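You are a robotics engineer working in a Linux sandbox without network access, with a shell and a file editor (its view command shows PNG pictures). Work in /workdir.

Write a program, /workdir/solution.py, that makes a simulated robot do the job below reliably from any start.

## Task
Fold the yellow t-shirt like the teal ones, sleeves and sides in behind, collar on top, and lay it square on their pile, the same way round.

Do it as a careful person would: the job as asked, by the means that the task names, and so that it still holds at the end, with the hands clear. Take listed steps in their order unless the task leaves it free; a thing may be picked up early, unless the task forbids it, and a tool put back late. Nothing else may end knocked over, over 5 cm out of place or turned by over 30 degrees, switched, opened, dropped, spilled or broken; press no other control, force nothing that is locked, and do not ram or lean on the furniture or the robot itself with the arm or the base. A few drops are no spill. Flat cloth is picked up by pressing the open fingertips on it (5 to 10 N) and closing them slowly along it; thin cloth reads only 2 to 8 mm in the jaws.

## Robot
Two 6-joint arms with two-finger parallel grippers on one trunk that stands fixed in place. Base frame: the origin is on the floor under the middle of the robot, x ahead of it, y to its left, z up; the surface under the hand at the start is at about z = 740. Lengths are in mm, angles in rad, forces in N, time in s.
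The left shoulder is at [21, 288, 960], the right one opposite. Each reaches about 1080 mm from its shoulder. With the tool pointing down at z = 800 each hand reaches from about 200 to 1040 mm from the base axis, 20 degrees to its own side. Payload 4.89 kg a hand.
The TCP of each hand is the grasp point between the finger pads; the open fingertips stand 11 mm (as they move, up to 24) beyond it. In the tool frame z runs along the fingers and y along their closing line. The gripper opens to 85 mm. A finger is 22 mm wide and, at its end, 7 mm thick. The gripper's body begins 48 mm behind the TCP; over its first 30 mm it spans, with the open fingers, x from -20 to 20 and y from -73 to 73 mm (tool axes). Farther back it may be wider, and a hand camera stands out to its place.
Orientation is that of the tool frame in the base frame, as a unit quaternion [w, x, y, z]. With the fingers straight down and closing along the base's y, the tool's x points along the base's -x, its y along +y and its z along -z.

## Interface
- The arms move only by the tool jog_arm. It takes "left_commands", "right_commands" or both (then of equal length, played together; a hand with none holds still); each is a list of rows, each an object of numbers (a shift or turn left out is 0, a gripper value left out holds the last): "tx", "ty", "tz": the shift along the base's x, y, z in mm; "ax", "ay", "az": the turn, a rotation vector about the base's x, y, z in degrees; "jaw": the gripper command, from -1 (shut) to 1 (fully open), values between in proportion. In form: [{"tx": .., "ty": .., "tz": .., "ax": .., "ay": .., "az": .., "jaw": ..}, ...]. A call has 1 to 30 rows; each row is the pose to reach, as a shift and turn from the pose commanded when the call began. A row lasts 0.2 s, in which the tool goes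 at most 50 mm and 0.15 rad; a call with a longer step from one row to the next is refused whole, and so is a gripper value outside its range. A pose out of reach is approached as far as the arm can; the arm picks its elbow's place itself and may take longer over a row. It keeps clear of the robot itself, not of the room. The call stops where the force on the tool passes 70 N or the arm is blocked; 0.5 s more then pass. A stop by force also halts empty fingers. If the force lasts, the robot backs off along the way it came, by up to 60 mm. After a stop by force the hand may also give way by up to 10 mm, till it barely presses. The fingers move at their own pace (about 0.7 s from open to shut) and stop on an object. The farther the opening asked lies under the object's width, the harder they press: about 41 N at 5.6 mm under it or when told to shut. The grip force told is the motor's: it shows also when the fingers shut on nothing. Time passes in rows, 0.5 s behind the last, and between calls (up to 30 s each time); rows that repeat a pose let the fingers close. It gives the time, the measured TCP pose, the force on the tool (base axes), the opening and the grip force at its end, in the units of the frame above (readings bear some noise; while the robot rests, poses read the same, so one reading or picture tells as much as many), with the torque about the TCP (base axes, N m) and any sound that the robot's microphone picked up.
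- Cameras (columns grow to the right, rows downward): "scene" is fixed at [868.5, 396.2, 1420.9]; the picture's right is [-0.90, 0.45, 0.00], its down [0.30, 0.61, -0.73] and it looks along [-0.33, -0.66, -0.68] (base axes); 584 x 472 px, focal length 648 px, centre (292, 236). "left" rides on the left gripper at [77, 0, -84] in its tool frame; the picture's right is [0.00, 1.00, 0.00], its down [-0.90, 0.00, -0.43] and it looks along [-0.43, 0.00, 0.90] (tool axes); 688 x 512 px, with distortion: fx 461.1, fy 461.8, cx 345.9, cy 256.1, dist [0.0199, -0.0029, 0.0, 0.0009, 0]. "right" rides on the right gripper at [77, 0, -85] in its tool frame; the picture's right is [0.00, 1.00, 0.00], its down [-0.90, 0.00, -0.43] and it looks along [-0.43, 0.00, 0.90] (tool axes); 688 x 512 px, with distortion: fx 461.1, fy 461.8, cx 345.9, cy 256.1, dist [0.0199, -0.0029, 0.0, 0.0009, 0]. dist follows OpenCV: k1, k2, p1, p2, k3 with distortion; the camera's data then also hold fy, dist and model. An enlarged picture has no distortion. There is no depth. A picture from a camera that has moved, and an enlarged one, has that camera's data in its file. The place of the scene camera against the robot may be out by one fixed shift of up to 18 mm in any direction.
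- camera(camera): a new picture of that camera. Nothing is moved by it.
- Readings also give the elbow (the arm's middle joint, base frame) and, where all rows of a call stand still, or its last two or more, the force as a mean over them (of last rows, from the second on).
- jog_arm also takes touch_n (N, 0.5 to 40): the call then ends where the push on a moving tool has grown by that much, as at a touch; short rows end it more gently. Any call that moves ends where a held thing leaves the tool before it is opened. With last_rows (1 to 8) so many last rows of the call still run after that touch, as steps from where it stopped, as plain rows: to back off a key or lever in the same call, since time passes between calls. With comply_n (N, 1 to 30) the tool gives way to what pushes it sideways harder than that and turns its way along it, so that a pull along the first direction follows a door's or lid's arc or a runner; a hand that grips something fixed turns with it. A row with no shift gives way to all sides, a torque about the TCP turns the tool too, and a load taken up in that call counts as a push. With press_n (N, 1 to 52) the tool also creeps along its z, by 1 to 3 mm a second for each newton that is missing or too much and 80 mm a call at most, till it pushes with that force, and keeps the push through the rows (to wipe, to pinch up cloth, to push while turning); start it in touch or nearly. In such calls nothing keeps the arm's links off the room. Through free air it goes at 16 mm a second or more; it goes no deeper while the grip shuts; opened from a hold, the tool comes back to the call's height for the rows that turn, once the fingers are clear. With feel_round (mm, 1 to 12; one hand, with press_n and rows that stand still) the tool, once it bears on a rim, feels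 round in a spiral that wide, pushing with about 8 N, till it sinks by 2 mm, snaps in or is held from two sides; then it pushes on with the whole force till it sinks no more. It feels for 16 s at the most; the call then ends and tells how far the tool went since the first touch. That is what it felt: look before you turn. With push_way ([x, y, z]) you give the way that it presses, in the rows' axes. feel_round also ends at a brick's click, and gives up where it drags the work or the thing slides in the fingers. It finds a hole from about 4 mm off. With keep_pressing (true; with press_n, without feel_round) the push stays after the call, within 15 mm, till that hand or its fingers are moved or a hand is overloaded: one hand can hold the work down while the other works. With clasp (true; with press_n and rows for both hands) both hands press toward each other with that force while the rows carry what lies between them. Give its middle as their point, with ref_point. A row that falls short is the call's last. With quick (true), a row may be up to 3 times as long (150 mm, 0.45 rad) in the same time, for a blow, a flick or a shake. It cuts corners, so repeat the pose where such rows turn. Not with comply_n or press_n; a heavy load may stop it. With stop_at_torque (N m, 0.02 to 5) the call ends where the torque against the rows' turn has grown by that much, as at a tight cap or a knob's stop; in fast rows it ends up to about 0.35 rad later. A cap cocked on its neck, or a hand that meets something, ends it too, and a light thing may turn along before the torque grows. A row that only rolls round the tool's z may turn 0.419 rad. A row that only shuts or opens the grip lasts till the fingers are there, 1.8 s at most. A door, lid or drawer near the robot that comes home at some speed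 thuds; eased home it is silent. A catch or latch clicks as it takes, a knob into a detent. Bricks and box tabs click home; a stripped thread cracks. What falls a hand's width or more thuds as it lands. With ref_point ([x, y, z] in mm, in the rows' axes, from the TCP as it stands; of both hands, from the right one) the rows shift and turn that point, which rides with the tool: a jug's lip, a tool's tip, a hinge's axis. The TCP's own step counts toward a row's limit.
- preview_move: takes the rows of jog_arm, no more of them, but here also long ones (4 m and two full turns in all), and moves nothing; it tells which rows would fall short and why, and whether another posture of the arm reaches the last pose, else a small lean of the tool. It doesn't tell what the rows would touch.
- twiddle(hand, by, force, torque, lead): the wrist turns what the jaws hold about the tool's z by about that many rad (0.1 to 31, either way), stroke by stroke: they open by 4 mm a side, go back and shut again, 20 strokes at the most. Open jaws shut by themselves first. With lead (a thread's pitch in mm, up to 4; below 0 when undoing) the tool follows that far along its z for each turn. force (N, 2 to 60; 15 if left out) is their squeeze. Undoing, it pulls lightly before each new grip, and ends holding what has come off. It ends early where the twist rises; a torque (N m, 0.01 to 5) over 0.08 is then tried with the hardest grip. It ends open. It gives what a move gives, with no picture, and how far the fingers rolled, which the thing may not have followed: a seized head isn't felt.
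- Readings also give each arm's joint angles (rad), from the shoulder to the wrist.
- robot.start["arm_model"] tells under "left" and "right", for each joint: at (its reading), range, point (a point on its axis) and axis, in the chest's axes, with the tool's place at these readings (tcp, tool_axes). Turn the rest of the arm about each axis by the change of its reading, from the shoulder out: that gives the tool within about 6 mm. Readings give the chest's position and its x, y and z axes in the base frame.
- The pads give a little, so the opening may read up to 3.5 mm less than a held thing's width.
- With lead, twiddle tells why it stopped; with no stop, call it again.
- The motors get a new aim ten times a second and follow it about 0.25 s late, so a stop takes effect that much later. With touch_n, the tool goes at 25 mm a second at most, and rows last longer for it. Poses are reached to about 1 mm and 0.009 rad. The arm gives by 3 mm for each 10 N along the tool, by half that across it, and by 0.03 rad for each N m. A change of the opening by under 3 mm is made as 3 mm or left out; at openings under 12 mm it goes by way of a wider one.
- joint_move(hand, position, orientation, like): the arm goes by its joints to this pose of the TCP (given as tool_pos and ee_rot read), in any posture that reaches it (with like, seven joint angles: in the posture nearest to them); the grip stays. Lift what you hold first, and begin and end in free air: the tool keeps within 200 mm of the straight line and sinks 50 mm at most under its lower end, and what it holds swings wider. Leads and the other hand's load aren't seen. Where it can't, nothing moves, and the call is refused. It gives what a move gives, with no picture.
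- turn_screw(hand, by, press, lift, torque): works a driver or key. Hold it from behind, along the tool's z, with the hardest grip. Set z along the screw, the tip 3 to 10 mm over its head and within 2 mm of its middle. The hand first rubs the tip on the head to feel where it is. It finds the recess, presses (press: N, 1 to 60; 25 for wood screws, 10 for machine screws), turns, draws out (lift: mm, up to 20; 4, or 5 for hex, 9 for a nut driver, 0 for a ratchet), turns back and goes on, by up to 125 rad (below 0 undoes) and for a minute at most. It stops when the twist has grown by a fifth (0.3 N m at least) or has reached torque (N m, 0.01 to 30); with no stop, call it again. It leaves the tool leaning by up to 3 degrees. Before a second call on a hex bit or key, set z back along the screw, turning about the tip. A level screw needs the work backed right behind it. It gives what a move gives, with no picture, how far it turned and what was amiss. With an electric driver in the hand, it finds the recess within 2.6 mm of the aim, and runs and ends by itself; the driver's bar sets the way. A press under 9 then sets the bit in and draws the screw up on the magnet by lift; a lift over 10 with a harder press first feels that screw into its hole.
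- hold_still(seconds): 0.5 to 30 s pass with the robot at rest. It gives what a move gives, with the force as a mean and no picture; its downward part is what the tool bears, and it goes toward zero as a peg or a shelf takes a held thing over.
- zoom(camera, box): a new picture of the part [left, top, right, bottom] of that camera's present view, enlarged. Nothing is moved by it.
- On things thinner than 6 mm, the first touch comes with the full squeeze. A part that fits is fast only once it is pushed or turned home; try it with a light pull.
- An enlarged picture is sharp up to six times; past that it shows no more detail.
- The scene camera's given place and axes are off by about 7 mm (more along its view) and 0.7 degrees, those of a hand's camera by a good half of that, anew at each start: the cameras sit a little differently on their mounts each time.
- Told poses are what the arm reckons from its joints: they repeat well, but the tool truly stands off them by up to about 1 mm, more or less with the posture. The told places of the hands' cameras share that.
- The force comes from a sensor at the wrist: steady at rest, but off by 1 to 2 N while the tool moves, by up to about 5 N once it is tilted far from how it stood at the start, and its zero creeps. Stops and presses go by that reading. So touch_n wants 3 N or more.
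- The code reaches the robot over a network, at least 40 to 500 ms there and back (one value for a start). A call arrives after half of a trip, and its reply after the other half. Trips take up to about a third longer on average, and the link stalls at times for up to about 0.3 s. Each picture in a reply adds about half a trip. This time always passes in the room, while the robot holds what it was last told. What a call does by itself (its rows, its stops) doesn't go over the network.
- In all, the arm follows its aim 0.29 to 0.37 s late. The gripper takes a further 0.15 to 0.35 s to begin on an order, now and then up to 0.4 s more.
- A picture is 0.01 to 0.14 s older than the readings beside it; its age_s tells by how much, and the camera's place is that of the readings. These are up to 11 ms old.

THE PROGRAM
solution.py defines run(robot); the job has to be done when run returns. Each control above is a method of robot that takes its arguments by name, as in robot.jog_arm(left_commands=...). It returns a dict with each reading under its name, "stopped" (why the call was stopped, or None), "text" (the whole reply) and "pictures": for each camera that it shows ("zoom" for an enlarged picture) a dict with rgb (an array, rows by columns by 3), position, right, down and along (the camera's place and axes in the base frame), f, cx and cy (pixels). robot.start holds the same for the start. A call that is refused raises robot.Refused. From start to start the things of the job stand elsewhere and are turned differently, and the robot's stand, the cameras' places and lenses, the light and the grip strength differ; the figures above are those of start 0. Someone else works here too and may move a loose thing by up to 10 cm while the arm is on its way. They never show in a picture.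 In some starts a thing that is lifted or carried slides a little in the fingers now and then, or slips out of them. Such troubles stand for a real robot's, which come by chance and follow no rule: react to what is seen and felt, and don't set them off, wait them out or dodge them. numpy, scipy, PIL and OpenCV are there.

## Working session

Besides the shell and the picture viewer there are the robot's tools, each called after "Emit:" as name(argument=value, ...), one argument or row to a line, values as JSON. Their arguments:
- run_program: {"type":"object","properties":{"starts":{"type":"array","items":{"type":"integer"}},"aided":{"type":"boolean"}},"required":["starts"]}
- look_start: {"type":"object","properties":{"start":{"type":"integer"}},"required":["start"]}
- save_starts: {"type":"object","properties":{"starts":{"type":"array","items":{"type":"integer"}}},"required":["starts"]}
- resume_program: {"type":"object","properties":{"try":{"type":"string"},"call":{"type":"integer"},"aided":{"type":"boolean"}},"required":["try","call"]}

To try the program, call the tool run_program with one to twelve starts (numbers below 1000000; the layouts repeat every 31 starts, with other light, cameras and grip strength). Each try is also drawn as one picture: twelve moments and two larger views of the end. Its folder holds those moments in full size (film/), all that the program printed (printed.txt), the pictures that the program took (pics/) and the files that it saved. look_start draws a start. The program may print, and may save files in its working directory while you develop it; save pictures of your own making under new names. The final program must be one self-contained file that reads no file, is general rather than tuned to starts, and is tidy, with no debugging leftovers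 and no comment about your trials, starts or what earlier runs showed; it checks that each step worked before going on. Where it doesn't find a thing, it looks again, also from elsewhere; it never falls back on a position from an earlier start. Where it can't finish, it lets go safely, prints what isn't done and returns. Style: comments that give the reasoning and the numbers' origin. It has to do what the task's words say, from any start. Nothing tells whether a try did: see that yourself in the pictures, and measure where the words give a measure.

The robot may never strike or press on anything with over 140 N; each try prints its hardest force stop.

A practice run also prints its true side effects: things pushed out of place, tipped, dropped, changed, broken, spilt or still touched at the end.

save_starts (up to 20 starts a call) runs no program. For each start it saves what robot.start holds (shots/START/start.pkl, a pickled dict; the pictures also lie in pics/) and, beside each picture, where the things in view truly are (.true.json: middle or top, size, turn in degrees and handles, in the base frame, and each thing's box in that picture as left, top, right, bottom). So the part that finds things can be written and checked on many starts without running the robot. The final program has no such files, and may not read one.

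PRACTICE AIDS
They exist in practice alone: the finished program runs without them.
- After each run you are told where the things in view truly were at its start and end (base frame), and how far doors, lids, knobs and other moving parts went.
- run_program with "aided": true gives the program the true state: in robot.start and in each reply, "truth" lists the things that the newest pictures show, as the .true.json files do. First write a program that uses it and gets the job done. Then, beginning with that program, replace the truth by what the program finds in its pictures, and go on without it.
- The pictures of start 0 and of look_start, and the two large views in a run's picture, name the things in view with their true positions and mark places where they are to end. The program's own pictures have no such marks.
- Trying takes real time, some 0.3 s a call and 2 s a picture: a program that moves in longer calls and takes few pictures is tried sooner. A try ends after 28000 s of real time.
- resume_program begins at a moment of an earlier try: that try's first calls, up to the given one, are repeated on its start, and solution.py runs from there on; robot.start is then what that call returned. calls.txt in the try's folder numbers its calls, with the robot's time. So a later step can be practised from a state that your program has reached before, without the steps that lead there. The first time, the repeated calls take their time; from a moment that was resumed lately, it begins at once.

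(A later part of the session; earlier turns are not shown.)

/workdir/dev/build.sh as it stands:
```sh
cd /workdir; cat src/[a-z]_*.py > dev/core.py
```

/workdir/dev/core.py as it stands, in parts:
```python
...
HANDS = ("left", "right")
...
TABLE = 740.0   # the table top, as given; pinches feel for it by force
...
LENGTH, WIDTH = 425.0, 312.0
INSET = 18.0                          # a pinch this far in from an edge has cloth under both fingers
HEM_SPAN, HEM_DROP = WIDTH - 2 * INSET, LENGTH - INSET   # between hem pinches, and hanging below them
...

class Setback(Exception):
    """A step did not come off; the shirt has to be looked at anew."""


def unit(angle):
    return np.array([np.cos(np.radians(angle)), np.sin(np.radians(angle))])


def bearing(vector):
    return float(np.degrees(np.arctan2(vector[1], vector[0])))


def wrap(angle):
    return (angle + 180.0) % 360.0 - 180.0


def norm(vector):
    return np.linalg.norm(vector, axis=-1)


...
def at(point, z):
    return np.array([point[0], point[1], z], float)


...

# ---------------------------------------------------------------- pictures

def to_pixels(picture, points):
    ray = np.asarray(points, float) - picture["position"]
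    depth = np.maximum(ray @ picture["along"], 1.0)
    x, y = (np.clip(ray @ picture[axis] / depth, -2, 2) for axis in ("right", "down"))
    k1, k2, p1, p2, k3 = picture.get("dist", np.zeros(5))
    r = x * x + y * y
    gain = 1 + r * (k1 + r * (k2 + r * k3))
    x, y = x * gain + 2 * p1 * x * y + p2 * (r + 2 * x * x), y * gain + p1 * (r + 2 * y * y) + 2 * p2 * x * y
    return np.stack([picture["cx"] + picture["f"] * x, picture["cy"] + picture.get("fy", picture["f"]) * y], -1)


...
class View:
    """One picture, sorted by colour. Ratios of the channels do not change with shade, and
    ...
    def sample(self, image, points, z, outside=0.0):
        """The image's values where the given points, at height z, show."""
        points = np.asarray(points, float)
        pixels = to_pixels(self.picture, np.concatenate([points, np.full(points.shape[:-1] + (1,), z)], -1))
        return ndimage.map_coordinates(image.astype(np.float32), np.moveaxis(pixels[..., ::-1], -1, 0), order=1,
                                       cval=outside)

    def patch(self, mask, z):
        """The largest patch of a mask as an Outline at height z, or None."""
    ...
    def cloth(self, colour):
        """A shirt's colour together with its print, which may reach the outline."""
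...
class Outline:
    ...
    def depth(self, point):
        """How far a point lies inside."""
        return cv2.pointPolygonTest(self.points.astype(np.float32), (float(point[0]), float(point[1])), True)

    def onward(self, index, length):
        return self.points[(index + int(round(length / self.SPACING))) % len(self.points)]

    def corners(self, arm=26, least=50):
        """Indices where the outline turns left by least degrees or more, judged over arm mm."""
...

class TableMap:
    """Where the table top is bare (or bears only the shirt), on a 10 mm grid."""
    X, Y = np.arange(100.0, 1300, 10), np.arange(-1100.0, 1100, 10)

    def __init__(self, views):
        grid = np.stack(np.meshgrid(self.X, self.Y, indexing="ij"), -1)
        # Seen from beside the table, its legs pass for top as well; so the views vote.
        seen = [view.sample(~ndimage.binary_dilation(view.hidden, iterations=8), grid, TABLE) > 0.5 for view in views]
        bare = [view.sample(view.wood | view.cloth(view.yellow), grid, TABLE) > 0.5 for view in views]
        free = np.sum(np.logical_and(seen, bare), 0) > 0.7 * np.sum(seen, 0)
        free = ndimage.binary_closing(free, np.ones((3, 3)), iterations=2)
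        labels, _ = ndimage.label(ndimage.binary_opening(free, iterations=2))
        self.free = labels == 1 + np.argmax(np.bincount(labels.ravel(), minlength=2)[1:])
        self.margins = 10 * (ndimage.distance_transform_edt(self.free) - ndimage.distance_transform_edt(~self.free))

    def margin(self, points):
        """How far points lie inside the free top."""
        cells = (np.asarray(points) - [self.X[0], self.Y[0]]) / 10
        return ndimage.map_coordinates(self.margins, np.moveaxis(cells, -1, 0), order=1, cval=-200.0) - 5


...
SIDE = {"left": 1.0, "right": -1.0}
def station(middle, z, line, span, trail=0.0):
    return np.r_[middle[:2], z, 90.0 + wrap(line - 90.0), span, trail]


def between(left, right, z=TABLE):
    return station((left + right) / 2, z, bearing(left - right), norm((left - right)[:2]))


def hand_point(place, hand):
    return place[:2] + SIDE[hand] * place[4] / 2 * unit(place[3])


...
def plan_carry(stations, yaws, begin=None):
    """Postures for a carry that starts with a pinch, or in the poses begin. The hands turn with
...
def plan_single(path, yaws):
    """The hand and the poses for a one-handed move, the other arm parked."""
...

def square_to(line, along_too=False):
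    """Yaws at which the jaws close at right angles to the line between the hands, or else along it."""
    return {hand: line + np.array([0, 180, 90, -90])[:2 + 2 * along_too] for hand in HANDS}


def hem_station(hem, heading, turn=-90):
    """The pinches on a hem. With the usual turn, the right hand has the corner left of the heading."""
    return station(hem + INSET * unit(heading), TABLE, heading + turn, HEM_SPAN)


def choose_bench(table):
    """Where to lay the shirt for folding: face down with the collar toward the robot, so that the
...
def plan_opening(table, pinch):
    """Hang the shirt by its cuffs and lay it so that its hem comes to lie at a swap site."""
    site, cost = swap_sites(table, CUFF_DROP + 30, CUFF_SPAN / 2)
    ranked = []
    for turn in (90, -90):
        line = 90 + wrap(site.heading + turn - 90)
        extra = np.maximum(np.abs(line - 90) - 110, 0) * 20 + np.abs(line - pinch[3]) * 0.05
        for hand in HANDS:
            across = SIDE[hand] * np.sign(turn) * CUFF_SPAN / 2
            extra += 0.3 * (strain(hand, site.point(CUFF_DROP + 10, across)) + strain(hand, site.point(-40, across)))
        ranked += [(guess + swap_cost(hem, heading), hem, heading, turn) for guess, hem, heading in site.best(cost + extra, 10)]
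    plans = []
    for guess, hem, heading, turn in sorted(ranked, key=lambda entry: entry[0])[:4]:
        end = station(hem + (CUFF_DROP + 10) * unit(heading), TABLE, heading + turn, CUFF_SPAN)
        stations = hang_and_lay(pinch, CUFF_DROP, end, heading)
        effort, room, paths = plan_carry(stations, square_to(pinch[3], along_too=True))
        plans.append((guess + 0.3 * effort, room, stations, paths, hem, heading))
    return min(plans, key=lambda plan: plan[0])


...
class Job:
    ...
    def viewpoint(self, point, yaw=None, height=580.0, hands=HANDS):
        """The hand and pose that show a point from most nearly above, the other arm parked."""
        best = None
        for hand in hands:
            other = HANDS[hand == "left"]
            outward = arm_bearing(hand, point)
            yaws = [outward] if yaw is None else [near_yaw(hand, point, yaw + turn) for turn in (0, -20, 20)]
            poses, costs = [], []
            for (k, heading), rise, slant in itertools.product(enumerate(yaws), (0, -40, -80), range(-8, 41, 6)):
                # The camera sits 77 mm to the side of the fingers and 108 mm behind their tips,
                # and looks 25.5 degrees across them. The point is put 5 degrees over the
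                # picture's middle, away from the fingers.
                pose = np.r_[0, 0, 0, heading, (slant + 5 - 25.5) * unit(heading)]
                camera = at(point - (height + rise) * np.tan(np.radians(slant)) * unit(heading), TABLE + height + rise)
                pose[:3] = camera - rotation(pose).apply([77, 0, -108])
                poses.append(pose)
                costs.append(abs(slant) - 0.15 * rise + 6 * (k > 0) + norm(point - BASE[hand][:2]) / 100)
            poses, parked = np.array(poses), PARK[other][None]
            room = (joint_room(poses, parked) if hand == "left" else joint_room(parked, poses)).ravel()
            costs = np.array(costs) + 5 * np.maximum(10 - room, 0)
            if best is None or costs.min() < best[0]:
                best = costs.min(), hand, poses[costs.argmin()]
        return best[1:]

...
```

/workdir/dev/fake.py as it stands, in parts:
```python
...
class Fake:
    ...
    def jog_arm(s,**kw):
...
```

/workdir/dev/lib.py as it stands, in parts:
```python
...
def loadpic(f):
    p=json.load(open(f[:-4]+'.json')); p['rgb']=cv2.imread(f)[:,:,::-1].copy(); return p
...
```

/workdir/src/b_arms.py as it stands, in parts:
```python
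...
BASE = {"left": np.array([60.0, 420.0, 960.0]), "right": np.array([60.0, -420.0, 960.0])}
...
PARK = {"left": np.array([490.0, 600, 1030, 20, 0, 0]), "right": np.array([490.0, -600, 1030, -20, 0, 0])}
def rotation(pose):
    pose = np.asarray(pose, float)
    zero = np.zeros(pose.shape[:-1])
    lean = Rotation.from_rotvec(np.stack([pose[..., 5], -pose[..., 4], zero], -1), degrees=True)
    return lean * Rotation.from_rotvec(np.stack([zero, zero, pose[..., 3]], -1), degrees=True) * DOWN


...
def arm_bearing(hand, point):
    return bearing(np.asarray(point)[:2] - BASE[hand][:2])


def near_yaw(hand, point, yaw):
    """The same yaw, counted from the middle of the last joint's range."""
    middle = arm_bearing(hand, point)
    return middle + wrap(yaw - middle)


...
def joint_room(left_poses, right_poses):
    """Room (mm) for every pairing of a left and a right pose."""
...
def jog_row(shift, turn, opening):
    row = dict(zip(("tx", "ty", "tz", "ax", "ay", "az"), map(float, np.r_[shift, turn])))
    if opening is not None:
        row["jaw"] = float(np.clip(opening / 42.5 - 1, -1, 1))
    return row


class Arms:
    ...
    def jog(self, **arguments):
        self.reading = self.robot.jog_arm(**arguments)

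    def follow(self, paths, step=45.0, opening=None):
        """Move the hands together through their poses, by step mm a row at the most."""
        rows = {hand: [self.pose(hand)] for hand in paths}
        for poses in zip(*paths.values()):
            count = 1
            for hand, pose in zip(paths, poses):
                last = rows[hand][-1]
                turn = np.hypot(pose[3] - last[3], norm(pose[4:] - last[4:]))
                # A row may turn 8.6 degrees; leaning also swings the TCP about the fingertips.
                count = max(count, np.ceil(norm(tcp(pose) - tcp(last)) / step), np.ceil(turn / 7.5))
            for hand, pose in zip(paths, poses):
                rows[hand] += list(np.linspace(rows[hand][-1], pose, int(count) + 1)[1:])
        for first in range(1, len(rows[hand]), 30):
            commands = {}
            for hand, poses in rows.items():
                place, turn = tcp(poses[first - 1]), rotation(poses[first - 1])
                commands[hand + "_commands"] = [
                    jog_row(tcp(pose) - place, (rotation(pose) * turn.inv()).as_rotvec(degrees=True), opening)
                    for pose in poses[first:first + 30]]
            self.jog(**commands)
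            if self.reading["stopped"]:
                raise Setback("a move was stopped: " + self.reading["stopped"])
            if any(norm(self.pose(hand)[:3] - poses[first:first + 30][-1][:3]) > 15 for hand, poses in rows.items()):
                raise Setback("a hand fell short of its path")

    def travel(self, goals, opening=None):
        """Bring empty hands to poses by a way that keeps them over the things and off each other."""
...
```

```bash
cd /workdir; python - <<'E'
s=open('src/d_plan.py').read()
old=s[s.index("def square_to("):s.index("def hem_station(")]
new='''def square_to(line):
    """Yaws at which the jaws close at right angles to the line between the hands."""
    return {hand: (line, line + 180) for hand in HANDS}


def clear_of_heap(line):
    """Yaws that keep the hand cameras off what lies between the hands."""
    return {hand: (line + 90 * (1 + SIDE[hand]), line + 90, line - 90) for hand in HANDS}


'''
s=s.replace(old,new).replace("square_to(pinch[3], along_too=True)","clear_of_heap(pinch[3])")
open('src/d_plan.py','w').write(s)

s=open('src/c_vision.py').read()
old="class TableMap:"
new='''class Frame:
    """Axes on a shirt: along from the middle of its hem toward its collar, across to the left of that."""

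    def __init__(self, origin, heading):
        self.origin, self.heading = np.asarray(origin, float), float(heading)
        self.axes = np.array([unit(heading), unit(heading + 90)])

    def point(self, along, across):
        return self.origin + np.stack(np.broadcast_arrays(along, across), -1) @ self.axes

    def local(self, points):
        return (points - self.origin) @ self.axes.T

    def edge(self, outline, side, along, reach=4.0):
        """How far the outline reaches out to one side (1 or -1) at each distance along; nan off its ends."""
        local = self.local(outline.points)
        near = np.abs(local[:, 0] - np.reshape(along, (-1, 1))) < reach
        return np.where(near.any(1), np.where(near, side * local[:, 1], -np.inf).max(1), np.nan)

    def length(self, outline, across=70.0):
        local = self.local(outline.points)
        return local[np.abs(local[:, 1]) < across, 0].max(initial=0)


def find_hem(shirt):
    """The frame and the two corners of the hem, if it lies open: a nearly straight edge as long as
    the shirt is wide, with the body going off squarely from both of its ends."""
    found, count = [], len(shirt.points)
    for i, j in itertools.permutations(shirt.corners(arm=30, least=35), 2):
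        a, b = shirt.points[i], shirt.points[j]
        edge = shirt.points[(i + np.arange((j - i) % count)) % count]
        width = norm(b - a)
        if not WIDTH - 65 < width < WIDTH + 25 or len(edge) * shirt.SPACING > 1.25 * width:
            continue
        frame = Frame((a + b) / 2, bearing(b - a) + 90)
        bow = np.abs(frame.local(edge)[:, 0]).max()
        sides = np.array([frame.edge(shirt, side, [60, 110, 160]) for side in (1, -1)])
        if np.isnan(sides).any():
            continue
        # The hem's seam is a dark line, about 14 mm in, that keeps its distance from the edge.
        inward = edge[8:-8, None] + np.arange(6, 41, 2)[:, None] * frame.axes[0]
        shade = np.log(shirt.view.sample(shirt.view.grey, inward, TABLE + 4, 1) + 1)
        shade = np.median(shade - np.median(shade, 1, keepdims=True), 0)
        seam = -shade[:9].min()
        flaw = bow + np.abs(sides.sum(0) - WIDTH).mean() / 2 + abs(width - WIDTH) / 3 + np.abs(np.diff(sides, axis=0)).mean() / 6
        found.append((flaw - 300 * min(seam, 0.08), frame, a, b))
        note("hem?", a.round(), b.round(), dict(bow=bow, width=width, seam=seam, flaw=flaw), sides.round().tolist())
    best = min(found, key=lambda entry: entry[0], default=None)
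    return best[1:] if best and best[0] < 45 else None


def face_up(shirt, frame):
    """The print (about 3000 square mm of blue) is on the chest."""
    along, across = np.meshgrid(np.arange(170, 310, 4), np.arange(-100, 100, 4))
    return 16 * shirt.view.sample(shirt.view.blue, frame.point(along, across), TABLE + 4).sum() > 1200


def body_frame(shirt, hem):
    """The frame along the middle between the side seams, if the whole body lies flat."""
    along = np.arange(30, 221, 10)
    left, right = hem.edge(shirt, 1, along), hem.edge(shirt, -1, along)
    note("body", (left + right).round(), hem.length(shirt), shirt.area)
    if not np.all(np.abs(left + right - WIDTH) < 32) or hem.length(shirt) < LENGTH - 30:
        return None
    slope, offset = np.polyfit(along, (left - right) / 2, 1)
    return Frame(hem.point(0, offset), hem.heading + np.degrees(np.arctan(slope)))


class Pile:
    """The top teal shirt: its size, and a frame from the middle of its folded end toward its collar."""

    def __init__(self, outline):
        centre, size, turn = cv2.minAreaRect(outline.points.astype(np.float32))
        heading = turn + 90 * (size[1] > size[0])
        self.length, self.width, self.centre = max(size), min(size), np.array(centre)
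        along, across = np.meshgrid(np.arange(-100, 101, 5), np.arange(-70, 71, 5))
        blue = outline.view.sample(outline.view.blue, Frame(centre, heading).point(along, across), PILE_EDGE)
        # The print is on the half away from the collar.
        heading += 180 * ((blue * along).sum() > 0)
        self.frame = Frame(self.centre - self.length / 2 * unit(heading), wrap(heading))


class TableMap:'''
s=s.replace(old,new)
open('src/c_vision.py','w').write(s)
s=open('src/a_head.py').read()
s=s.replace('''

class Setback''','''
PILE_TOP, PILE_EDGE = 782.0, 770.0
GAP = 30.0
P = {}


def note(*a):
    import re
    with open("log.txt", "a") as f:
        print(re.sub(r"np.float\\d+|(?<=\\.\\d\\d)\\d+", "", " ".join(map(str, a)).replace("\\n", "")), file=f)


class Setback''')
open('src/a_head.py','w').write(s)
E
cat > src/e_job.py <<'E'
# ---------------------------------------------------------------- the job

class Job:
    def __init__(self, robot):
        self.robot, self.arms = robot, Arms(robot)
        self.table = self.pile = self.bench = self.spot = None

    # ------------------------------------------------------------ looking

    def shot(self, camera):
        return View(self.robot.camera(camera=camera)["pictures"][camera])

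    def viewpoint(self, point, yaw=None, height=580.0, hands=HANDS):
        """The hand and pose that show a point from most nearly above, the other arm parked."""
        best = None
        for hand in hands:
            other = HANDS[hand == "left"]
            outward = arm_bearing(hand, point)
            yaws = [outward] if yaw is None else [near_yaw(hand, point, yaw + turn) for turn in (0, -20, 20)]
            poses, costs = [], []
            for (k, heading), rise, slant in itertools.product(enumerate(yaws), (0, -40, -80), range(-8, 41, 6)):
                # The camera sits 77 mm to the side of the fingers and 108 mm behind their tips,
                # and looks 25.5 degrees across them. The point is put 5 degrees over the
                # picture's middle, away from the fingers.
                pose = np.r_[0, 0, 0, heading, (slant + 5 - 25.5) * unit(heading)]
                camera = at(point - (height + rise) * np.tan(np.radians(slant)) * unit(heading), TABLE + height + rise)
                pose[:3] = camera - rotation(pose).apply([77, 0, -108])
                poses.append(pose)
                costs.append(abs(slant) - 0.15 * rise + 6 * (k > 0) + norm(point - BASE[hand][:2]) / 100)
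            poses, parked = np.array(poses), PARK[other][None]
            room = (joint_room(poses, parked) if hand == "left" else joint_room(parked, poses)).ravel()
            costs = np.array(costs) + 5 * np.maximum(10 - room, 0)
            if best is None or costs.min() < best[0]:
                best = costs.min(), hand, poses[costs.argmin()]
        return best[1:]

    def look(self, point, yaw=None, height=580.0):
        hand, pose = self.viewpoint(np.asarray(point, float), yaw, height)
        self.arms.travel({**PARK, hand: pose}, opening=85)
        return self.shot(hand)

    def survey(self):
        """Map the table from four pairs of places, which together show all that is in reach."""
        views = []
        for points in (([420, 380], [420, -380]), ([760, 420], [760, -420]), ([720, 160], [720, -160]),
                       ([400, 160], [400, -160])):
            self.arms.travel({hand: self.viewpoint(np.array(point), 0, hands=[hand])[1]
                              for hand, point in zip(HANDS, points)}, opening=85)
            views += [self.shot(hand) for hand in HANDS]
        piles = [o for o in (view.patch(view.cloth(view.teal), PILE_EDGE) for view in views) if o]
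        shirts = [o for o in (view.shirt() for view in views) if o]
        self.table = TableMap(views)
        self.pile = Pile(max(piles, key=lambda o: (o.whole, o.area)))
        self.spot = max(shirts, key=lambda o: (o.whole, o.area)).centre
        self.bench = Frame(*choose_bench(self.table)[1:])
        note("bench", self.bench.origin, self.bench.heading)

    def find_pile(self):
        view = self.look(self.pile.centre, height=500)
        self.pile = Pile(view.patch(view.cloth(view.teal), PILE_EDGE))
        note("pile", self.pile.centre, self.pile.frame.heading, self.pile.length, self.pile.width)

    def find_shirt(self, yaw=None):
        for _ in range(2):
            shirt = self.look(self.spot, yaw).shirt()
            moved, self.spot = norm(shirt.centre - self.spot), shirt.centre
            if shirt.whole or moved < 30:
                break
        note("shirt", shirt.centre.round(), round(shirt.area), shirt.whole)
        return shirt

    # ------------------------------------------------------------ handling cloth

    def pinch(self, poses, gap=GAP):
        """Press the open fingertips on the cloth and close them along it."""
        self.arms.travel({**PARK, **{hand: pose + [0, 0, 45, 0, 0, 0] for hand, pose in poses.items()}}, opening=gap)
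        if P.get("hover"):
            [self.shot(hand) for hand in poses]
        self.arms.follow({hand: [pose + [0, 0, 7, 0, 0, 0]] for hand, pose in poses.items()}, step=25)
        rows = [jog_row(np.zeros(3), np.zeros(3), opening) for opening in (gap, gap, gap / 2, 0)]
        self.arms.jog(press_n=7, push_way=[0, 0, -1], **{hand + "_commands": rows for hand in poses})
        self.check_hold(poses)

    def check_hold(self, hands):
        if any(self.arms.width(hand) < 0.6 for hand in hands):
            raise Setback("a hand holds no cloth")

    def release(self, hands):
        self.arms.jog(**{hand + "_commands": [jog_row(np.zeros(3), np.zeros(3), GAP)] for hand in hands})
        poses = {hand: self.arms.pose(hand) for hand in hands}
        self.arms.follow({hand: [pose + [0, 0, 80, 0, 0, 0]] for hand, pose in poses.items()})

    def stretch(self, expected):
        """Draw the hands apart till the cloth is taut, ease off, and give their distance."""
        def span():
            return between(*(self.arms.pose(hand)[:2] for hand in HANDS))[3:5]

        line, before = span()
        steps = np.arange(1, 1 + max(2, int((expected + 90 - before) / 30)))
        self.arms.jog(touch_n=4, **{hand + "_commands": [
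            jog_row(at(SIDE[hand] * 15 * k * unit(line), 0), np.zeros(3), None) for k in steps] for hand in HANDS})
        self.check_hold(HANDS)
        note("stretch", before, span()[1])
        return span()[1] - P.get("ease", 28)

    def hang_and_lay(self, stations, paths):
        self.pinch({hand: paths[hand][0] for hand in HANDS})
        paths = {hand: [path[1], np.r_[path[2][:4], path[3][4:]]] for hand, path in paths.items()}
        self.arms.follow(paths)
        self.check_hold(HANDS)
        stations = np.array(stations[3:])
        stations[:, 4] = self.stretch(stations[0, 4])
        begin = {hand: self.arms.pose(hand) for hand in HANDS}
        stations = np.vstack([stations[:1], stations])
        _, room, paths = plan_carry(stations, {hand: [pose[3]] for hand, pose in begin.items()}, begin)
        note("lay room", room, [np.round(paths[h][-1]) for h in HANDS])
        self.arms.follow({hand: path[1:-4] for hand, path in paths.items()})
        self.check_hold(HANDS)
        if P.get("scene"):
            self.shot("scene")
        self.arms.follow({hand: path[-4:] for hand, path in paths.items()})
        self.release(HANDS)

    # ------------------------------------------------------------ the steps

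    def open_heap(self, shirt):
        apart = norm(shirt.points[:, None] - shirt.points)
        ends = shirt.points[list(np.unravel_index(apart.argmax(), apart.shape))]
        left, right = sorted((shirt.grip_near(end) for end in ends), key=lambda point: -point[1])
        _, room, stations, paths, hem, heading = plan_opening(self.table, between(left, right))
        note("open", left, right, "room", room, "to", hem, heading, [np.round(paths[h][0]) for h in HANDS])
        self.spot = hem + 150 * unit(heading)
        self.hang_and_lay(stations, paths)

    def spread(self, shirt, frame, first, second):
        """Hang the shirt by its hem and lay it on the bench. Face down, the right hand needs the
        corner to the left of the heading, and face up the other."""
        grips = [corner + INSET * (frame.axes[0] + side * frame.axes[1]) for corner, side in ((first, 1), (second, -1))]
        pinch = between(*(grips if face_up(shirt, frame) else grips[::-1]))
        stations = hang_and_lay(pinch, HEM_DROP, hem_station(self.bench.origin, self.bench.heading), self.bench.heading + 180)
        _, room, paths = plan_carry(stations, square_to(pinch[3]))
        note("spread", pinch.round(), "face up", face_up(shirt, frame), "room", room, [np.round(paths[h][0]) for h in HANDS])
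        if room < -5:
            raise RuntimeError("no room")
        self.spot = self.bench.point(LENGTH / 2, 0)
        self.hang_and_lay(stations, paths)

    def turn_over(self, frame, start, end, rise, lean, gap=GAP):
        """Carry a point of the cloth over an arc, like a page."""
        way = (start - end) / norm(start - end)
        path = [(start + share * (end - start), TABLE + 14 * share + height * rise, 0, lean * (2 * share - 1) * way)
                for share, height in ((0, 0), (0.15, 0.6), (0.5, 1), (0.85, 0.6), (1, 0))]
        path[0] = path[0][:3] + (path[0][3] * P.get("lean0", 0),)
        room, hand, poses = plan_single(path, frame.heading + np.array([90, -90, 0, 180]))
        note("turn over", start.round(), end.round(), hand, room, np.round(poses[0]), np.round(poses[-1]))
        self.pinch({hand: poses[0]}, gap)
        self.arms.follow({hand: poses[1:]}, step=30)
        self.check_hold([hand])
        self.release([hand])

    def fold_sides(self, shirt, frame):
        half = self.pile.width / 2 + P.get("half", 4)
        for side in (1, -1):
            along = np.arange(*P.get("sleeve", (280, 361)), 5)
            reach = frame.edge(shirt, side, along)
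            k = np.nanargmax(ndimage.uniform_filter1d(reach, 7))
            start = shirt.grip_near(frame.point(along[k], side * reach[k]), 34)
            along, across = frame.local(start)
            self.turn_over(frame, start, frame.point(along, 2 * side * half - across), 0.72 * (abs(across) - half),
                           P.get("lean", 45), P.get("gap", GAP))
            if P.get("each"):
                shirt = self.find_shirt(frame.heading + 180)
        for attempt in range(3):
            shirt = self.find_shirt(frame.heading + 180)
            along = np.arange(15, LENGTH - 30, 20)
            edges = {side: frame.edge(shirt, side, along) for side in (1, -1)}
            note("edges", edges[1].round(), edges[-1].round())
            proud = [side for side in edges if np.nanmax(edges[side][:3]) > half + 4]
            if not proud or attempt == 2:
                return shirt
            for side in proud:
                fold = np.nanmean(edges[side][:2])
                across = min(2 * fold - WIDTH / 2 + 16, fold - 14)
                self.turn_over(frame, frame.point(24, side * across), frame.point(24, side * (across - 2 * (fold - half + 3))),
                               10, 0, P.get("gap", GAP))

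    def stack(self, strip, frame):
        top = frame.length(strip)
        along = top - P.get("below", 32)
        reach = [frame.edge(strip, side, along, 10)[0] - P.get("inside", 18) for side in (-1, 1)]
        pinch = between(frame.point(along, -reach[0]), frame.point(along, reach[1]))
        self.find_pile()
        pile, line, span = self.pile.frame, self.pile.frame.heading + 90, pinch[4]
        size = self.pile.length + 4
        hem = top - size - P.get("loop", 15)
        drop = along + P.get("dd", 0)
        collar = size - (top - along)

        def over(s, height, trail=0):
            return station(pile.point(s, 0), PILE_TOP + height, line, span, trail)

        lead = P.get("lead", 20)
        pinch[5] = -P.get("pinchlean", 0)
        stations = [pinch, station(frame.point(along - 40, 0), TABLE + 120, pinch[3], span),
                    station(frame.point(along - 160, 0), TABLE + 330, pinch[3], span),
                    station(frame.point(along - 200, 0), PILE_TOP + drop + 40, pinch[3], span),
                    over(hem + 5, drop + 30), over(hem + 5, drop + 3),
                    over(hem - 35, drop - 25), over(-lead, drop - hem - 5), over(-lead + 15, drop - hem - 25),
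                    over(collar * 0.45, (drop - hem) * 0.55, P.get("trail", 0) / 2), over(collar - 15, 40, P.get("trail", 0)), over(collar, 20, P.get("trail", 0))]
        yaws = square_to(pinch[3] + 90 * P.get("sideways", 0))
        _, room, paths = plan_carry(stations, yaws)
        note("stack", pinch.round(), "top", top, "hem", hem, "room", room, [np.round(paths[h][k]) for h in HANDS for k in (0, -1)])
        self.pinch({hand: paths[hand][0] for hand in HANDS}, P.get("sgap", GAP))
        for first, last, step in ((1, 5, 45), (5, 6, 10), (6, 8, 20), (8, 12, 20)):
            self.arms.follow({hand: path[first:last] for hand, path in paths.items()}, step=step)
            self.check_hold(HANDS)
            if P.get("scene"):
                self.shot("scene")
        self.release(HANDS)
        self.look(self.pile.centre, height=450)

    def run(self):
        self.survey()
        self.find_pile()
        for _ in range(5):
            shirt = self.find_shirt()
            hem = find_hem(shirt)
            body = hem and not face_up(shirt, hem[0]) and body_frame(shirt, hem[0])
            if not hem:
                self.open_heap(shirt)
            elif not body or abs(wrap(body.heading - self.bench.heading)) > 30:
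                self.spread(shirt, *hem)
            else:
                self.stack(self.fold_sides(shirt, body), body)
                return
E
python - <<'E'
s=open('/workdir/src/c_vision.py').read()
s=s.replace('''    def onward(self''','''    def grip_near(self, point, radius=34.0):
        """The middle of the cloth that lies within radius of a point on the outline."""
        offsets = np.mgrid[-radius:radius:3, -radius:radius:3].reshape(2, -1).T
        return np.mean([point + step for step in offsets[norm(offsets) < radius] if self.depth(point + step) > 0], 0)

    def onward(self''')
open('/workdir/src/c_vision.py','w').write(s)
s=open('/workdir/src/b_arms.py').read()
s=s.replace('''        self.reading = self.robot.jog_arm(**arguments)
''','''        self.reading = L = self.robot.jog_arm(**arguments)
        note("   jog", L.get("clock"), *[f"{h[0]} {np.round(self.pose(h)).astype(int)} F{L[h+'_ft_force']} w{L[h+'_width']}" for h in HANDS if h+"_commands" in arguments], L["stopped"] or "", *[k for k in L if "reach" in k or "sound" in k])  # DEV
''')
open('/workdir/src/b_arms.py','w').write(s)
E
sh dev/build.sh
cat > /tmp/t.py <<'E'
import sys,glob,os; sys.path.insert(0,'/workdir/dev')
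import core; from core import *; from lib import loadpic
core.note=lambda *a: print('    ',*a)
for f in sorted(glob.glob('/workdir/runs/00[67]*/pics/*right.png')):
    if '000_' in f: continue
    p=loadpic(f); p={k:np.array(v) if isinstance(v,list) else v for k,v in p.items()}
    o=View(p).shirt()
    if not o: continue
    print(f[14:],round(o.area),o.whole); h=find_hem(o)
    if h: b=body_frame(o,h[0]); print('  ->',h[1].round(),h[2].round(),face_up(o,h[0]),b and (b.origin.round(),round(b.heading,1)))
E
cd /tmp; python /tmp/t.py | sed -E 's/np.float[0-9]+//g; s/(\.[0-9]{2})[0-9]+/\1/g' | cut -c1-200
```

```text
006_start31/pics/005_right.png 7546 False
006_start31/pics/014_right.png 96152 False
     hem? [ 535. -409.] [ 841. -504.] {'bow': (42.76), 'width': (320.33), 'seam': (0.00), 'flaw': (58.23)} [[179.0, 190.0, 201.0], [130.0, 122.0, 108.0]]
     hem? [ 842. -116.] [ 568. -103.] {'bow': (11.70), 'width': (274.12), 'seam': (0.01), 'flaw': (34.83)} [[141.0, 143.0, 143.0], [147.0, 152.0, 156.0]]
     hem? [ 568. -103.] [ 535. -409.] {'bow': (9.72), 'width': (308.18), 'seam': (0.15), 'flaw': (11.83)} [[158.0, 158.0, 156.0], [155.0, 157.0, 155.0]]
     body [314. 314. 313. 313. 313. 313. 314. 314. 315. 313. 312. 312. 312. 312.
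 311. 312. 311. 309. 311. 322.] 294.37 96152.17
  -> [ 568. -103.] [ 535. -409.] False None
006_start62/pics/005_right.png 9014 False
006_start62/pics/013_right.png 107474 True
     hem? [ 441. -504.] [ 749. -410.] {'bow': (46.66), 'width': (321.64), 'seam': (0.01), 'flaw': (68.92)} [[148.0, 134.0, 115.0], [182.0, 197.0, 210.0]]
     hem? [ 749. -410.] [ 738. -108.] {'bow': (7.22), 'width': (302.63), 'seam': (0.13), 'flaw': (14.38)} [[158.0, 162.0, 162.0], [159.0, 159.0, 158.0]]
     hem? [ 738. -108.] [441. -32.] {'bow': (56.72), 'width': (306.12), 'seam': (0.02), 'flaw': (73.81)} [[175.0, 192.0, 208.0], [154.0, 122.0, 113.0]]
     hem? [441. -32.] [ 440. -282.] {'bow': (16.26), 'width': (250.63), 'seam': (0.01), 'flaw': (93.61)} [[75.0, 49.0, 51.0], [329.0, 272.0, 269.0]]
     body [316. 317. 317. 316. 317. 317. 319. 320. 321. 321. 321. 321. 320. 320.
 321. 321. 321. 322. 322. 322.] 307.10 107473.78
  -> [ 749. -410.] [ 738. -108.] True None
006_start93/pics/005_right.png 8088 False
006_start93/pics/016_right.png 97029 False
     hem? [ 536. -416.] [ 837. -505.] {'bow': (45.92), 'width': (313.61), 'seam': (0.02), 'flaw': (58.88)} [[177.0, 190.0, 201.0], [130.0, 125.0, 112.0]]
     hem? [ 837. -134.] [ 562. -106.] {'bow': (6.27), 'width': (276.34), 'seam': (0.02), 'flaw': (25.10)} [[154.0, 158.0, 161.0], [144.0, 145.0, 145.0]]
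     hem? [ 562. -106.] [ 536. -416.] {'bow': (10.54), 'width': (311.07), 'seam': (0.14), 'flaw': (11.81)} [[158.0, 158.0, 157.0], [155.0, 157.0, 155.0]]
     body [316. 316. 313. 313. 313. 313. 314. 314. 314. 314. 313. 312. 313. 312.
 312. 312. 313. 313. 311. 308.] 296.58 97029.40
  -> [ 562. -106.] [ 536. -416.] False None
007_start124/pics/015_right.png 40634 False
007_start155/pics/017_right.png 137194 False
     hem? [ 509. -537.] [ 751. -438.] {'bow': (33.86), 'width': (261.10), 'seam': (0.01), 'flaw': (114.71)} [[138.0, 148.0, 156.0], [242.0, 254.0, 272.0]]
     hem? [ 842. -416.] [ 774. -132.] {'bow': (23.40), 'width': (291.20), 'seam': (0.02), 'flaw': (75.25)} [[152.0, 115.0, 129.0], [211.0, 247.0, 249.0]]
     hem? [ 820. -225.] [623. -56.] {'bow': (40.33), 'width': (259.73), 'seam': (0.03), 'flaw': (103.31)} [[191.0, 243.0, 262.0], [147.0, 129.0, 145.0]]
     hem? [ 820. -225.] [580. -80.] {'bow': (57.95), 'width': (280.61), 'seam': (0.02), 'flaw': (111.72)} [[184.0, 219.0, 259.0], [131.0, 156.0, 182.0]]
     hem? [623. -56.] [ 387. -245.] {'bow': (23.07), 'width': (302.83), 'seam': (0.03), 'flaw': (79.68)} [[190.0, 205.0, 220.0], [203.0, 212.0, 220.0]]
     hem? [580. -80.] [ 387. -245.] {'bow': (29.70), 'width': (254.02), 'seam': (0.04), 'flaw': (106.34)} [[209.0, 223.0, 240.0], [182.0, 192.0, 201.0]]
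     hem? [ 387. -245.] [ 509. -537.] {'bow': (33.97), 'width': (316.52), 'seam': (0.16), 'flaw': (45.45)} [[169.0, 178.0, 186.0], [150.0, 142.0, 137.0]]
     body [319. 319. 319. 319. 319. 319. 319. 320. 320. 320. 321. 321. 321. 322.
 323. 323. 323. 324. 335. 344.] 407.62 137194.46
  -> [ 387. -245.] [ 509. -537.] False None
007_start155/pics/030_right.png 75670 True
     hem? [ 773. -149.] [536. -66.] {'bow': (15.03), 'width': (251.39), 'seam': (0.03), 'flaw': (71.83)} [[85.0, 113.0, 157.0], [174.0, 138.0, 106.0]]
     hem? [ 773. -149.] [477. -78.] {'bow': (27.07), 'width': (304.21), 'seam': (0.03), 'flaw': (75.36)} [[97.0, 129.0, 165.0], [137.0, 104.0, 80.0]]
007_start186/pics/016_right.png 139217 True
     hem? [ 400. -435.] [ 716. -495.] {'bow': (45.51), 'width': (321.83), 'seam': (0.01), 'flaw': (102.62)} [[170.0, 183.0, 194.0], [212.0, 226.0, 233.0]]
     hem? [ 716. -495.] [ 837. -217.] {'bow': (39.47), 'width': (302.69), 'seam': (0.00), 'flaw': (81.44)} [[132.0, 136.0, 156.0], [201.0, 237.0, 227.0]]
     hem? [ 835. -320.] [673. -88.] {'bow': (75.96), 'width': (283.05), 'seam': (0.00), 'flaw': (127.68)} [[179.0, 208.0, 226.0], [153.0, 186.0, 218.0]]
     hem? [673. -88.] [ 400. -135.] {'bow': (19.72), 'width': (276.92), 'seam': (0.02), 'flaw': (103.06)} [[248.0, 262.0, 278.0], [148.0, 159.0, 167.0]]
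     hem? [ 400. -135.] [ 400. -435.] {'bow': (3.91), 'width': (299.84), 'seam': (0.16), 'flaw': (12.89)} [[164.0, 166.0, 169.0], [150.0, 150.0, 150.0]]
     body [313. 313. 314. 314. 315. 315. 316. 316. 316. 316. 317. 318. 318. 319.
 320. 320. 321. 322. 323. 322.] 436.98 139216.79
  -> [ 400. -135.] [ 400. -435.] False (array([ 400., -279.]), 1.2)
007_start186/pics/024_right.png 116586 True
     hem? [ 401. -430.] [ 715. -493.] {'bow': (46.75), 'width': (319.86), 'seam': (0.01), 'flaw': (100.07)} [[170.0, 182.0, 193.0], [207.0, 221.0, 229.0]]
     hem? [ 715. -493.] [ 831. -209.] {'bow': (41.99), 'width': (307.14), 'seam': (0.01), 'flaw': (62.08)} [[133.0, 134.0, 152.0], [187.0, 201.0, 188.0]]
     hem? [ 725. -113.] [ 449. -150.] {'bow': (59.39), 'width': (278.45), 'seam': (0.00), 'flaw': (125.78)} [[202.0, 231.0, 214.0], [195.0, 203.0, 209.0]]
     hem? [ 725. -113.] [ 406. -181.] {'bow': (51.17), 'width': (326.39), 'seam': (0.00), 'flaw': (117.28)} [[219.0, 245.0, 226.0], [182.0, 192.0, 201.0]]
     hem? [ 449. -150.] [ 401. -430.] {'bow': (39.70), 'width': (284.74), 'seam': (0.14), 'flaw': (82.57)} [[117.0, 123.0, 133.0], [133.0, 124.0, 116.0]]
     hem? [ 406. -181.] [ 401. -430.] {'bow': (4.12), 'width': (249.87), 'seam': (0.15), 'flaw': (55.84)} [[146.0, 122.0, 121.0], [124.0, 123.0, 122.0]]
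     body [278. 280. 277. 270. 263. 255. 247. 246. 245. 244. 243. 243. 242. 243.
 244. 244. 245. 246. 246. 268.] 429.15 116586.21
  -> [ 406. -181.] [ 401. -430.] False None
007_start186/pics/032_right.png 117848 True
     hem? [ 400. -442.] [ 714. -494.] {'bow': (45.34), 'width': (318.17), 'seam': (0.00), 'flaw': (100.01)} [[166.0, 177.0, 185.0], [213.0, 227.0, 235.0]]
     hem? [ 714. -494.] [ 828. -212.] {'bow': (43.58), 'width': (304.85), 'seam': (0.00), 'flaw': (67.28)} [[132.0, 139.0, 162.0], [187.0, 204.0, 191.0]]
     hem? [ 722. -112.] [ 449. -157.] {'bow': (60.65), 'width': (277.16), 'seam': (0.00), 'flaw': (125.64)} [[197.0, 227.0, 210.0], [197.0, 205.0, 213.0]]
     hem? [ 722. -112.] [ 404. -190.] {'bow': (51.60), 'width': (327.67), 'seam': (0.00), 'flaw': (115.74)} [[215.0, 238.0, 224.0], [182.0, 194.0, 204.0]]
     hem? [ 449. -157.] [ 400. -442.] {'bow': (40.28), 'width': (288.90), 'seam': (0.14), 'flaw': (78.63)} [[120.0, 126.0, 137.0], [135.0, 126.0, 119.0]]
     hem? [ 404. -190.] [ 400. -442.] {'bow': (3.37), 'width': (251.77), 'seam': (0.15), 'flaw': (51.79)} [[150.0, 125.0, 124.0], [125.0, 125.0, 125.0]]
     body [282. 285. 285. 275. 269. 261. 253. 252. 250. 250. 250. 248. 249. 249.
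 248. 249. 250. 249. 250. 273.] 430.51 117848.33
  -> [ 404. -190.] [ 400. -442.] False None
007_start31/pics/016_right.png 135345 True
     hem? [ 402. -425.] [ 673. -457.] {'bow': (24.55), 'width': (273.08), 'seam': (0.01), 'flaw': (105.76)} [[147.0, 155.0, 162.0], [245.0, 259.0, 273.0]]
     hem? [ 673. -457.] [ 828. -211.] {'bow': (72.04), 'width': (291.42), 'seam': (0.01), 'flaw': (116.17)} [[153.0, 185.0, 216.0], [181.0, 208.0, 193.0]]
     hem? [ 748. -459.] [ 828. -211.] {'bow': (30.98), 'width': (261.15), 'seam': (0.01), 'flaw': (78.56)} [[149.0, 136.0, 152.0], [190.0, 220.0, 212.0]]
     hem? [ 828. -313.] [659. -87.] {'bow': (78.75), 'width': (281.31), 'seam': (0.01), 'flaw': (130.31)} [[178.0, 203.0, 208.0], [158.0, 194.0, 227.0]]
     hem? [659. -87.] [ 398. -128.] {'bow': (18.13), 'width': (264.66), 'seam': (0.02), 'flaw': (104.25)} [[249.0, 265.0, 274.0], [146.0, 153.0, 160.0]]
     hem? [ 398. -128.] [ 402. -425.] {'bow': (6.96), 'width': (297.10), 'seam': (0.15), 'flaw': (15.17)} [[160.0, 161.0, 164.0], [154.0, 154.0, 155.0]]
     body [313. 314. 314. 314. 314. 314. 315. 315. 315. 316. 317. 317. 318. 319.
 319. 318. 319. 319. 320. 321.] 429.35 135345.11
  -> [ 398. -128.] [ 402. -425.] False (array([ 400., -275.]), 1.3)
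007_start31/pics/024_right.png 110519 True
     hem? [ 804. -365.] [764. -97.] {'bow': (46.48), 'width': (271.36), 'seam': (0.01), 'flaw': (81.97)} [[131.0, 123.0, 118.0], [155.0, 161.0, 145.0]]
     hem? [ 827. -315.] [659. -87.] {'bow': (79.02), 'width': (283.25), 'seam': (0.00), 'flaw': (104.48)} [[165.0, 131.0, 91.0], [157.0, 193.0, 226.0]]
     hem? [659. -87.] [ 398. -130.] {'bow': (19.18), 'width': (264.11), 'seam': (0.02), 'flaw': (104.63)} [[248.0, 264.0, 274.0], [145.0, 152.0, 160.0]]
     hem? [ 398. -130.] [ 400. -383.] {'bow': (4.65), 'width': (253.21), 'seam': (0.14), 'flaw': (50.91)} [[140.0, 141.0, 144.0], [126.0, 122.0, 121.0]]
     body [265. 265. 265. 266. 265. 264. 265. 264. 263. 264. 264. 265. 266. 265.
 266. 265. 265. 264. 263. 263.] 428.94 110519.30
  -> [ 398. -130.] [ 400. -383.] False None
007_start31/pics/032_right.png 94605 False
     hem? [ 802. -363.] [744. -98.] {'bow': (55.26), 'width': (270.31), 'seam': (0.00), 'flaw': (101.94)} [[128.0, 116.0, 108.0], [147.0, 143.0, 115.0]]
     hem? [ 636. -114.] [ 390. -196.] {'bow': (24.33), 'width': (259.22), 'seam': (-0.00), 'flaw': (117.10)} [[256.0, 268.0, 268.0], [150.0, 165.0, 181.0]]
007_start31/pics/040_right.png 92977 False
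     hem? [ 800. -364.] [743. -99.] {'bow': (56.01), 'width': (271.07), 'seam': (0.00), 'flaw': (102.23)} [[127.0, 117.0, 108.0], [148.0, 143.0, 115.0]]
     hem? [ 633. -115.] [ 388. -199.] {'bow': (22.87), 'width': (258.95), 'seam': (-0.00), 'flaw': (114.73)} [[257.0, 269.0, 271.0], [145.0, 160.0, 173.0]]
007_start31/pics/048_right.png 77591 True
007_start62/pics/022_right.png 111428 False
     hem? [ 407. -372.] [ 709. -475.] {'bow': (21.95), 'width': (318.52), 'seam': (0.04), 'flaw': (74.39)} [[194.0, 212.0, 234.0], [184.0, 192.0, 202.0]]
     hem? [ 709. -475.] [ 820. -214.] {'bow': (36.20), 'width': (283.17), 'seam': (0.00), 'flaw': (74.18)} [[160.0, 129.0, 138.0], [195.0, 215.0, 206.0]]
     hem? [ 814. -321.] [665. -89.] {'bow': (72.68), 'width': (275.57), 'seam': (0.02), 'flaw': (111.84)} [[166.0, 195.0, 210.0], [113.0, 137.0, 156.0]]
     hem? [665. -89.] [ 389. -197.] {'bow': (38.03), 'width': (297.08), 'seam': (-0.00), 'flaw': (108.05)} [[235.0, 242.0, 245.0], [165.0, 186.0, 195.0]]
     hem? [ 628. -117.] [ 389. -197.] {'bow': (26.15), 'width': (252.88), 'seam': (-0.00), 'flaw': (121.25)} [[265.0, 271.0, 274.0], [140.0, 157.0, 165.0]]
007_start62/pics/031_right.png 93597 False
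     hem? [ 814. -321.] [666. -89.] {'bow': (70.03), 'width': (275.25), 'seam': (0.01), 'flaw': (114.87)} [[145.0, 127.0, 97.0], [112.0, 137.0, 156.0]]
     hem? [666. -89.] [ 387. -198.] {'bow': (37.83), 'width': (299.70), 'seam': (-0.00), 'flaw': (105.98)} [[234.0, 240.0, 242.0], [166.0, 187.0, 197.0]]
     hem? [ 628. -116.] [ 387. -198.] {'bow': (26.37), 'width': (254.08), 'seam': (-0.00), 'flaw': (120.49)} [[263.0, 269.0, 274.0], [140.0, 158.0, 167.0]]
007_start62/pics/040_right.png 81208 False
007_start93/pics/015_right.png 96272 False
     hem? [ 507. -500.] [ 792. -407.] {'bow': (8.86), 'width': (300.51), 'seam': (0.14), 'flaw': (16.44)} [[151.0, 154.0, 156.0], [154.0, 152.0, 150.0]]
     hem? [ 792. -407.] [ 780. -127.] {'bow': (59.90), 'width': (279.92), 'seam': (0.00), 'flaw': (81.91)} [[165.0, 179.0, 193.0], [133.0, 133.0, 123.0]]
     hem? [ 411. -226.] [ 507. -500.] {'bow': (15.67), 'width': (289.78), 'seam': (0.04), 'flaw': (26.15)} [[153.0, 153.0, 151.0], [151.0, 155.0, 158.0]]
     hem? [ 410. -272.] [ 507. -500.] {'bow': (13.24), 'width': (247.06), 'seam': (0.05), 'flaw': (41.77)} [[169.0, 168.0, 164.0], [134.0, 140.0, 146.0]]
     body [304. 305. 305. 305. 306. 306. 306. 306. 306. 306. 306. 306. 306. 305.
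 305. 305. 305. 305. 346. 359.] 300.62 96271.98
  -> [ 507. -500.] [ 792. -407.] False None
```

```bash
cd /workdir; cat > dev/dry.py <<'E'
import sys,os,time; sys.path.insert(0,'/workdir/dev')
import core; from core import *; from data import D; from fake import Fake; from lib import loadpic
def pic(f):
    p=loadpic('/workdir/runs/'+f); return {k:np.array(v) if isinstance(v,list) else v for k,v in p.items()}
def moved(p,o,h,o2,h2):
    R=Rotation.from_rotvec([0,0,h2-h],degrees=True); q=dict(p)
    q['position']=R.apply(p['position']-at(o,0))+at(o2,0)
    for k in ('right','down','along'): q[k]=R.apply(p[k])
    return q
LAID=(pic('006_start62/pics/013_right.png'),[744,-259],182); FLAT=(pic('007_start31/pics/016_right.png'),[400,-275],1); STRIP=(pic('007_start31/pics/048_right.png'),[398,-275],1)
def dry(n,par={},verbose=False):
    core.P.clear(); core.P.update(par)
    core.note=(lambda *a: print(*a)) if verbose else (lambda *a: a[0] in('stack','spread','open','lay room') and print('   ',str(a).replace('array','').replace('np.float64','').replace('\n','')[:230]))
    d=D(n); f=Fake(n); j=Job(f); S=dict(pic=d['heap'],q=list(d['survey']))
    def shot(c):
        if S['q']: return View(S['q'].pop(0))
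        return View(d['pile'] if S.get('pile') else S['pic'])
    j.shot=shot
    fp=j.find_pile
    def find_pile(): S['pile']=1; fp(); S['pile']=0
    j.find_pile=find_pile
    j.check_hold=lambda h:None
    po=core.plan_opening
    def plan_opening(*a):
        r=po(*a); S['pic']=moved(*LAID,r[4],r[5]); return r
    core.plan_opening=plan_opening
    sp=j.spread
    def spread(*a): sp(*a); S['pic']=moved(*FLAT,j.bench.origin,j.bench.heading)
    j.spread=spread
    to=j.turn_over
    def turn_over(*a): to(*a); S['pic']=moved(*STRIP,j.bench.origin,j.bench.heading)
    j.turn_over=turn_over
    def stretch(e):
        s=between(*(j.arms.pose(h)[:2] for h in HANDS)); s[4]=e+25
        j.arms.follow({h:[np.r_[hand_point(s,h),j.arms.pose(h)[2:]]] for h in HANDS}); return e
    j.stretch=stretch
    t=time.time()
    try: j.run()
    finally: core.plan_opening=po
    print(n,'worst',round(f.worst),'robot s',round(f.t),'cpu',round(time.time()-t),flush=True)
if __name__=='__main__':
    for n in eval(sys.argv[1]): dry(n,eval(sys.argv[2]) if len(sys.argv)>2 else {},len(sys.argv)>3)
E
cd /tmp; python /workdir/dev/dry.py "[0,1,16,7]" 2>&1 | sed -E 's/(\.[0-9]{2})[0-9]+/\1/g; s/ +/ /g'
```

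```text
 ('open', ([787.22, 3.45]), ([ 869.63, -189.49]), 'room', (11.03), 'to', ([580., -20.]), -90.0, [([787., 3., 740., -67., 0., -0.]), ([ 870., -189., 740., 23., 0., 0.])])
 ('lay room', (11.03), [([ 358., -325., 748., -0., -0., -0.]), ([ 802., -325., 748., 90., -0., -0.])])
 ('spread', ([580., -39., 740., 0., 339., 0.]), 'face up', np.True_, 'room', (7.93), [([750., -39., 740., 0., 0., 0.]), ([411., -39., 740., 0., 0., 0.])])
 ('lay room', (14.73), [([802., -22., 748., 90., -0., 0.]), ([ 802., -298., 748., 90., -0., 0.])])
 ('stack', ([ 424., -153., 740., 90., 146., 0.]), 'top', (428.18), 'hem', (192.01), 'room', (18.88), [([423., -81., 740., -90., 0., -8.]), ([717., 267., 802., -97., -0., 0.]), ([ 424.,
0 worst -29 robot s 152 cpu 16
 ('open', ([625.87, -57.59]), ([ 754.69, -218.87]), 'room', (17.24), 'to', ([ 540., -140.]), -100.0, [([626., -58., 740., -51., 0., -0.]), ([ 755., -219., 740., -141., -0., -0.])])
 ('lay room', (17.24), [([ 268., -402., 748., -10., -10., -10.]), ([ 706., -479., 748., -100., -0., -0.])])
 ('spread', ([ 537., -159., 740., -10., 339., 0.]), 'face up', np.True_, 'room', (11.35), [([ 704., -188., 740., -10., 0., -0.]), ([ 370., -129., 740., -10., 0., -0.])])
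 ('lay room', (11.35), [([778., -67., 748., 100., -0., -0.]), ([ 826., -339., 748., 100., -0., -0.])])
 ('stack', ([ 429., -262., 740., 100., 146., 0.]), 'top', (428.18), 'hem', (192.23), 'room', (8.43), [([ 416., -191., 740., -80., 1., -8.]), ([510., 233., 802., -73., 10., -10.]), (
1 worst -11 robot s 156 cpu 14
 ('open', ([682.29, 110.16]), ([797.27, -58.01]), 'room', (11.13), 'to', ([440., 0.]), -90.0, [([682., 110., 740., -56., 0., -0.]), ([797., -58., 740., 34., 0., 0.])])
 ('lay room', (11.13), [([ 218., -305., 748., 0., -14., 0.]), ([ 662., -305., 748., 90., -0., -0.])])
 ('spread', ([440., -19., 740., 0., 339., 0.]), 'face up', np.True_, 'room', (37.82), [([610., -19., 740., 0., 0., 0.]), ([271., -19., 740., 0., 0., 0.])])
 ('lay room', (46.40), [([822., -2., 748., 90., -0., 0.]), ([ 822., -278., 748., 90., -0., 0.])])
 ('stack', ([ 444., -133., 740., 90., 146., 0.]), 'top', (428.18), 'hem', (193.72), 'room', (12.93), [([443., -61., 740., -90., 0., -8.]), ([403., 289., 802., -88., -10., -10.]), ([ 44
16 worst -14 robot s 151 cpu 14
 ('open', ([726.12, 203.03]), ([ 7.61e+02, -6.57e-01]), 'room', (17.24), 'to', ([ 540., -140.]), -100.0, [([726., 203., 740., -80., 0., -0.]), ([761., -1., 740., 10., 0., 0.])])
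 ('lay room', (17.24), [([ 268., -402., 748., -10., -10., -10.]), ([ 706., -479., 748., 80., -0., -0.])])
 ('spread', ([ 537., -159., 740., -10., 339., 0.]), 'face up', np.True_, 'room', (27.08), [([ 704., -188., 740., -10., 0., -0.]), ([ 370., -129., 740., -10., 0., -0.])])
 ('lay room', (33.13), [([802., -2., 748., 90., -0., 0.]), ([ 802., -278., 748., 90., -0., 0.])])
 ('stack', ([ 424., -133., 740., 90., 146., 0.]), 'top', (428.18), 'hem', (193.95), 'room', (8.40), [([423., -61., 740., -90., 0., -8.]), ([538., 350., 802., -80., -0., -0.]), ([ 424.,
7 worst -11 robot s 152 cpu 15
```

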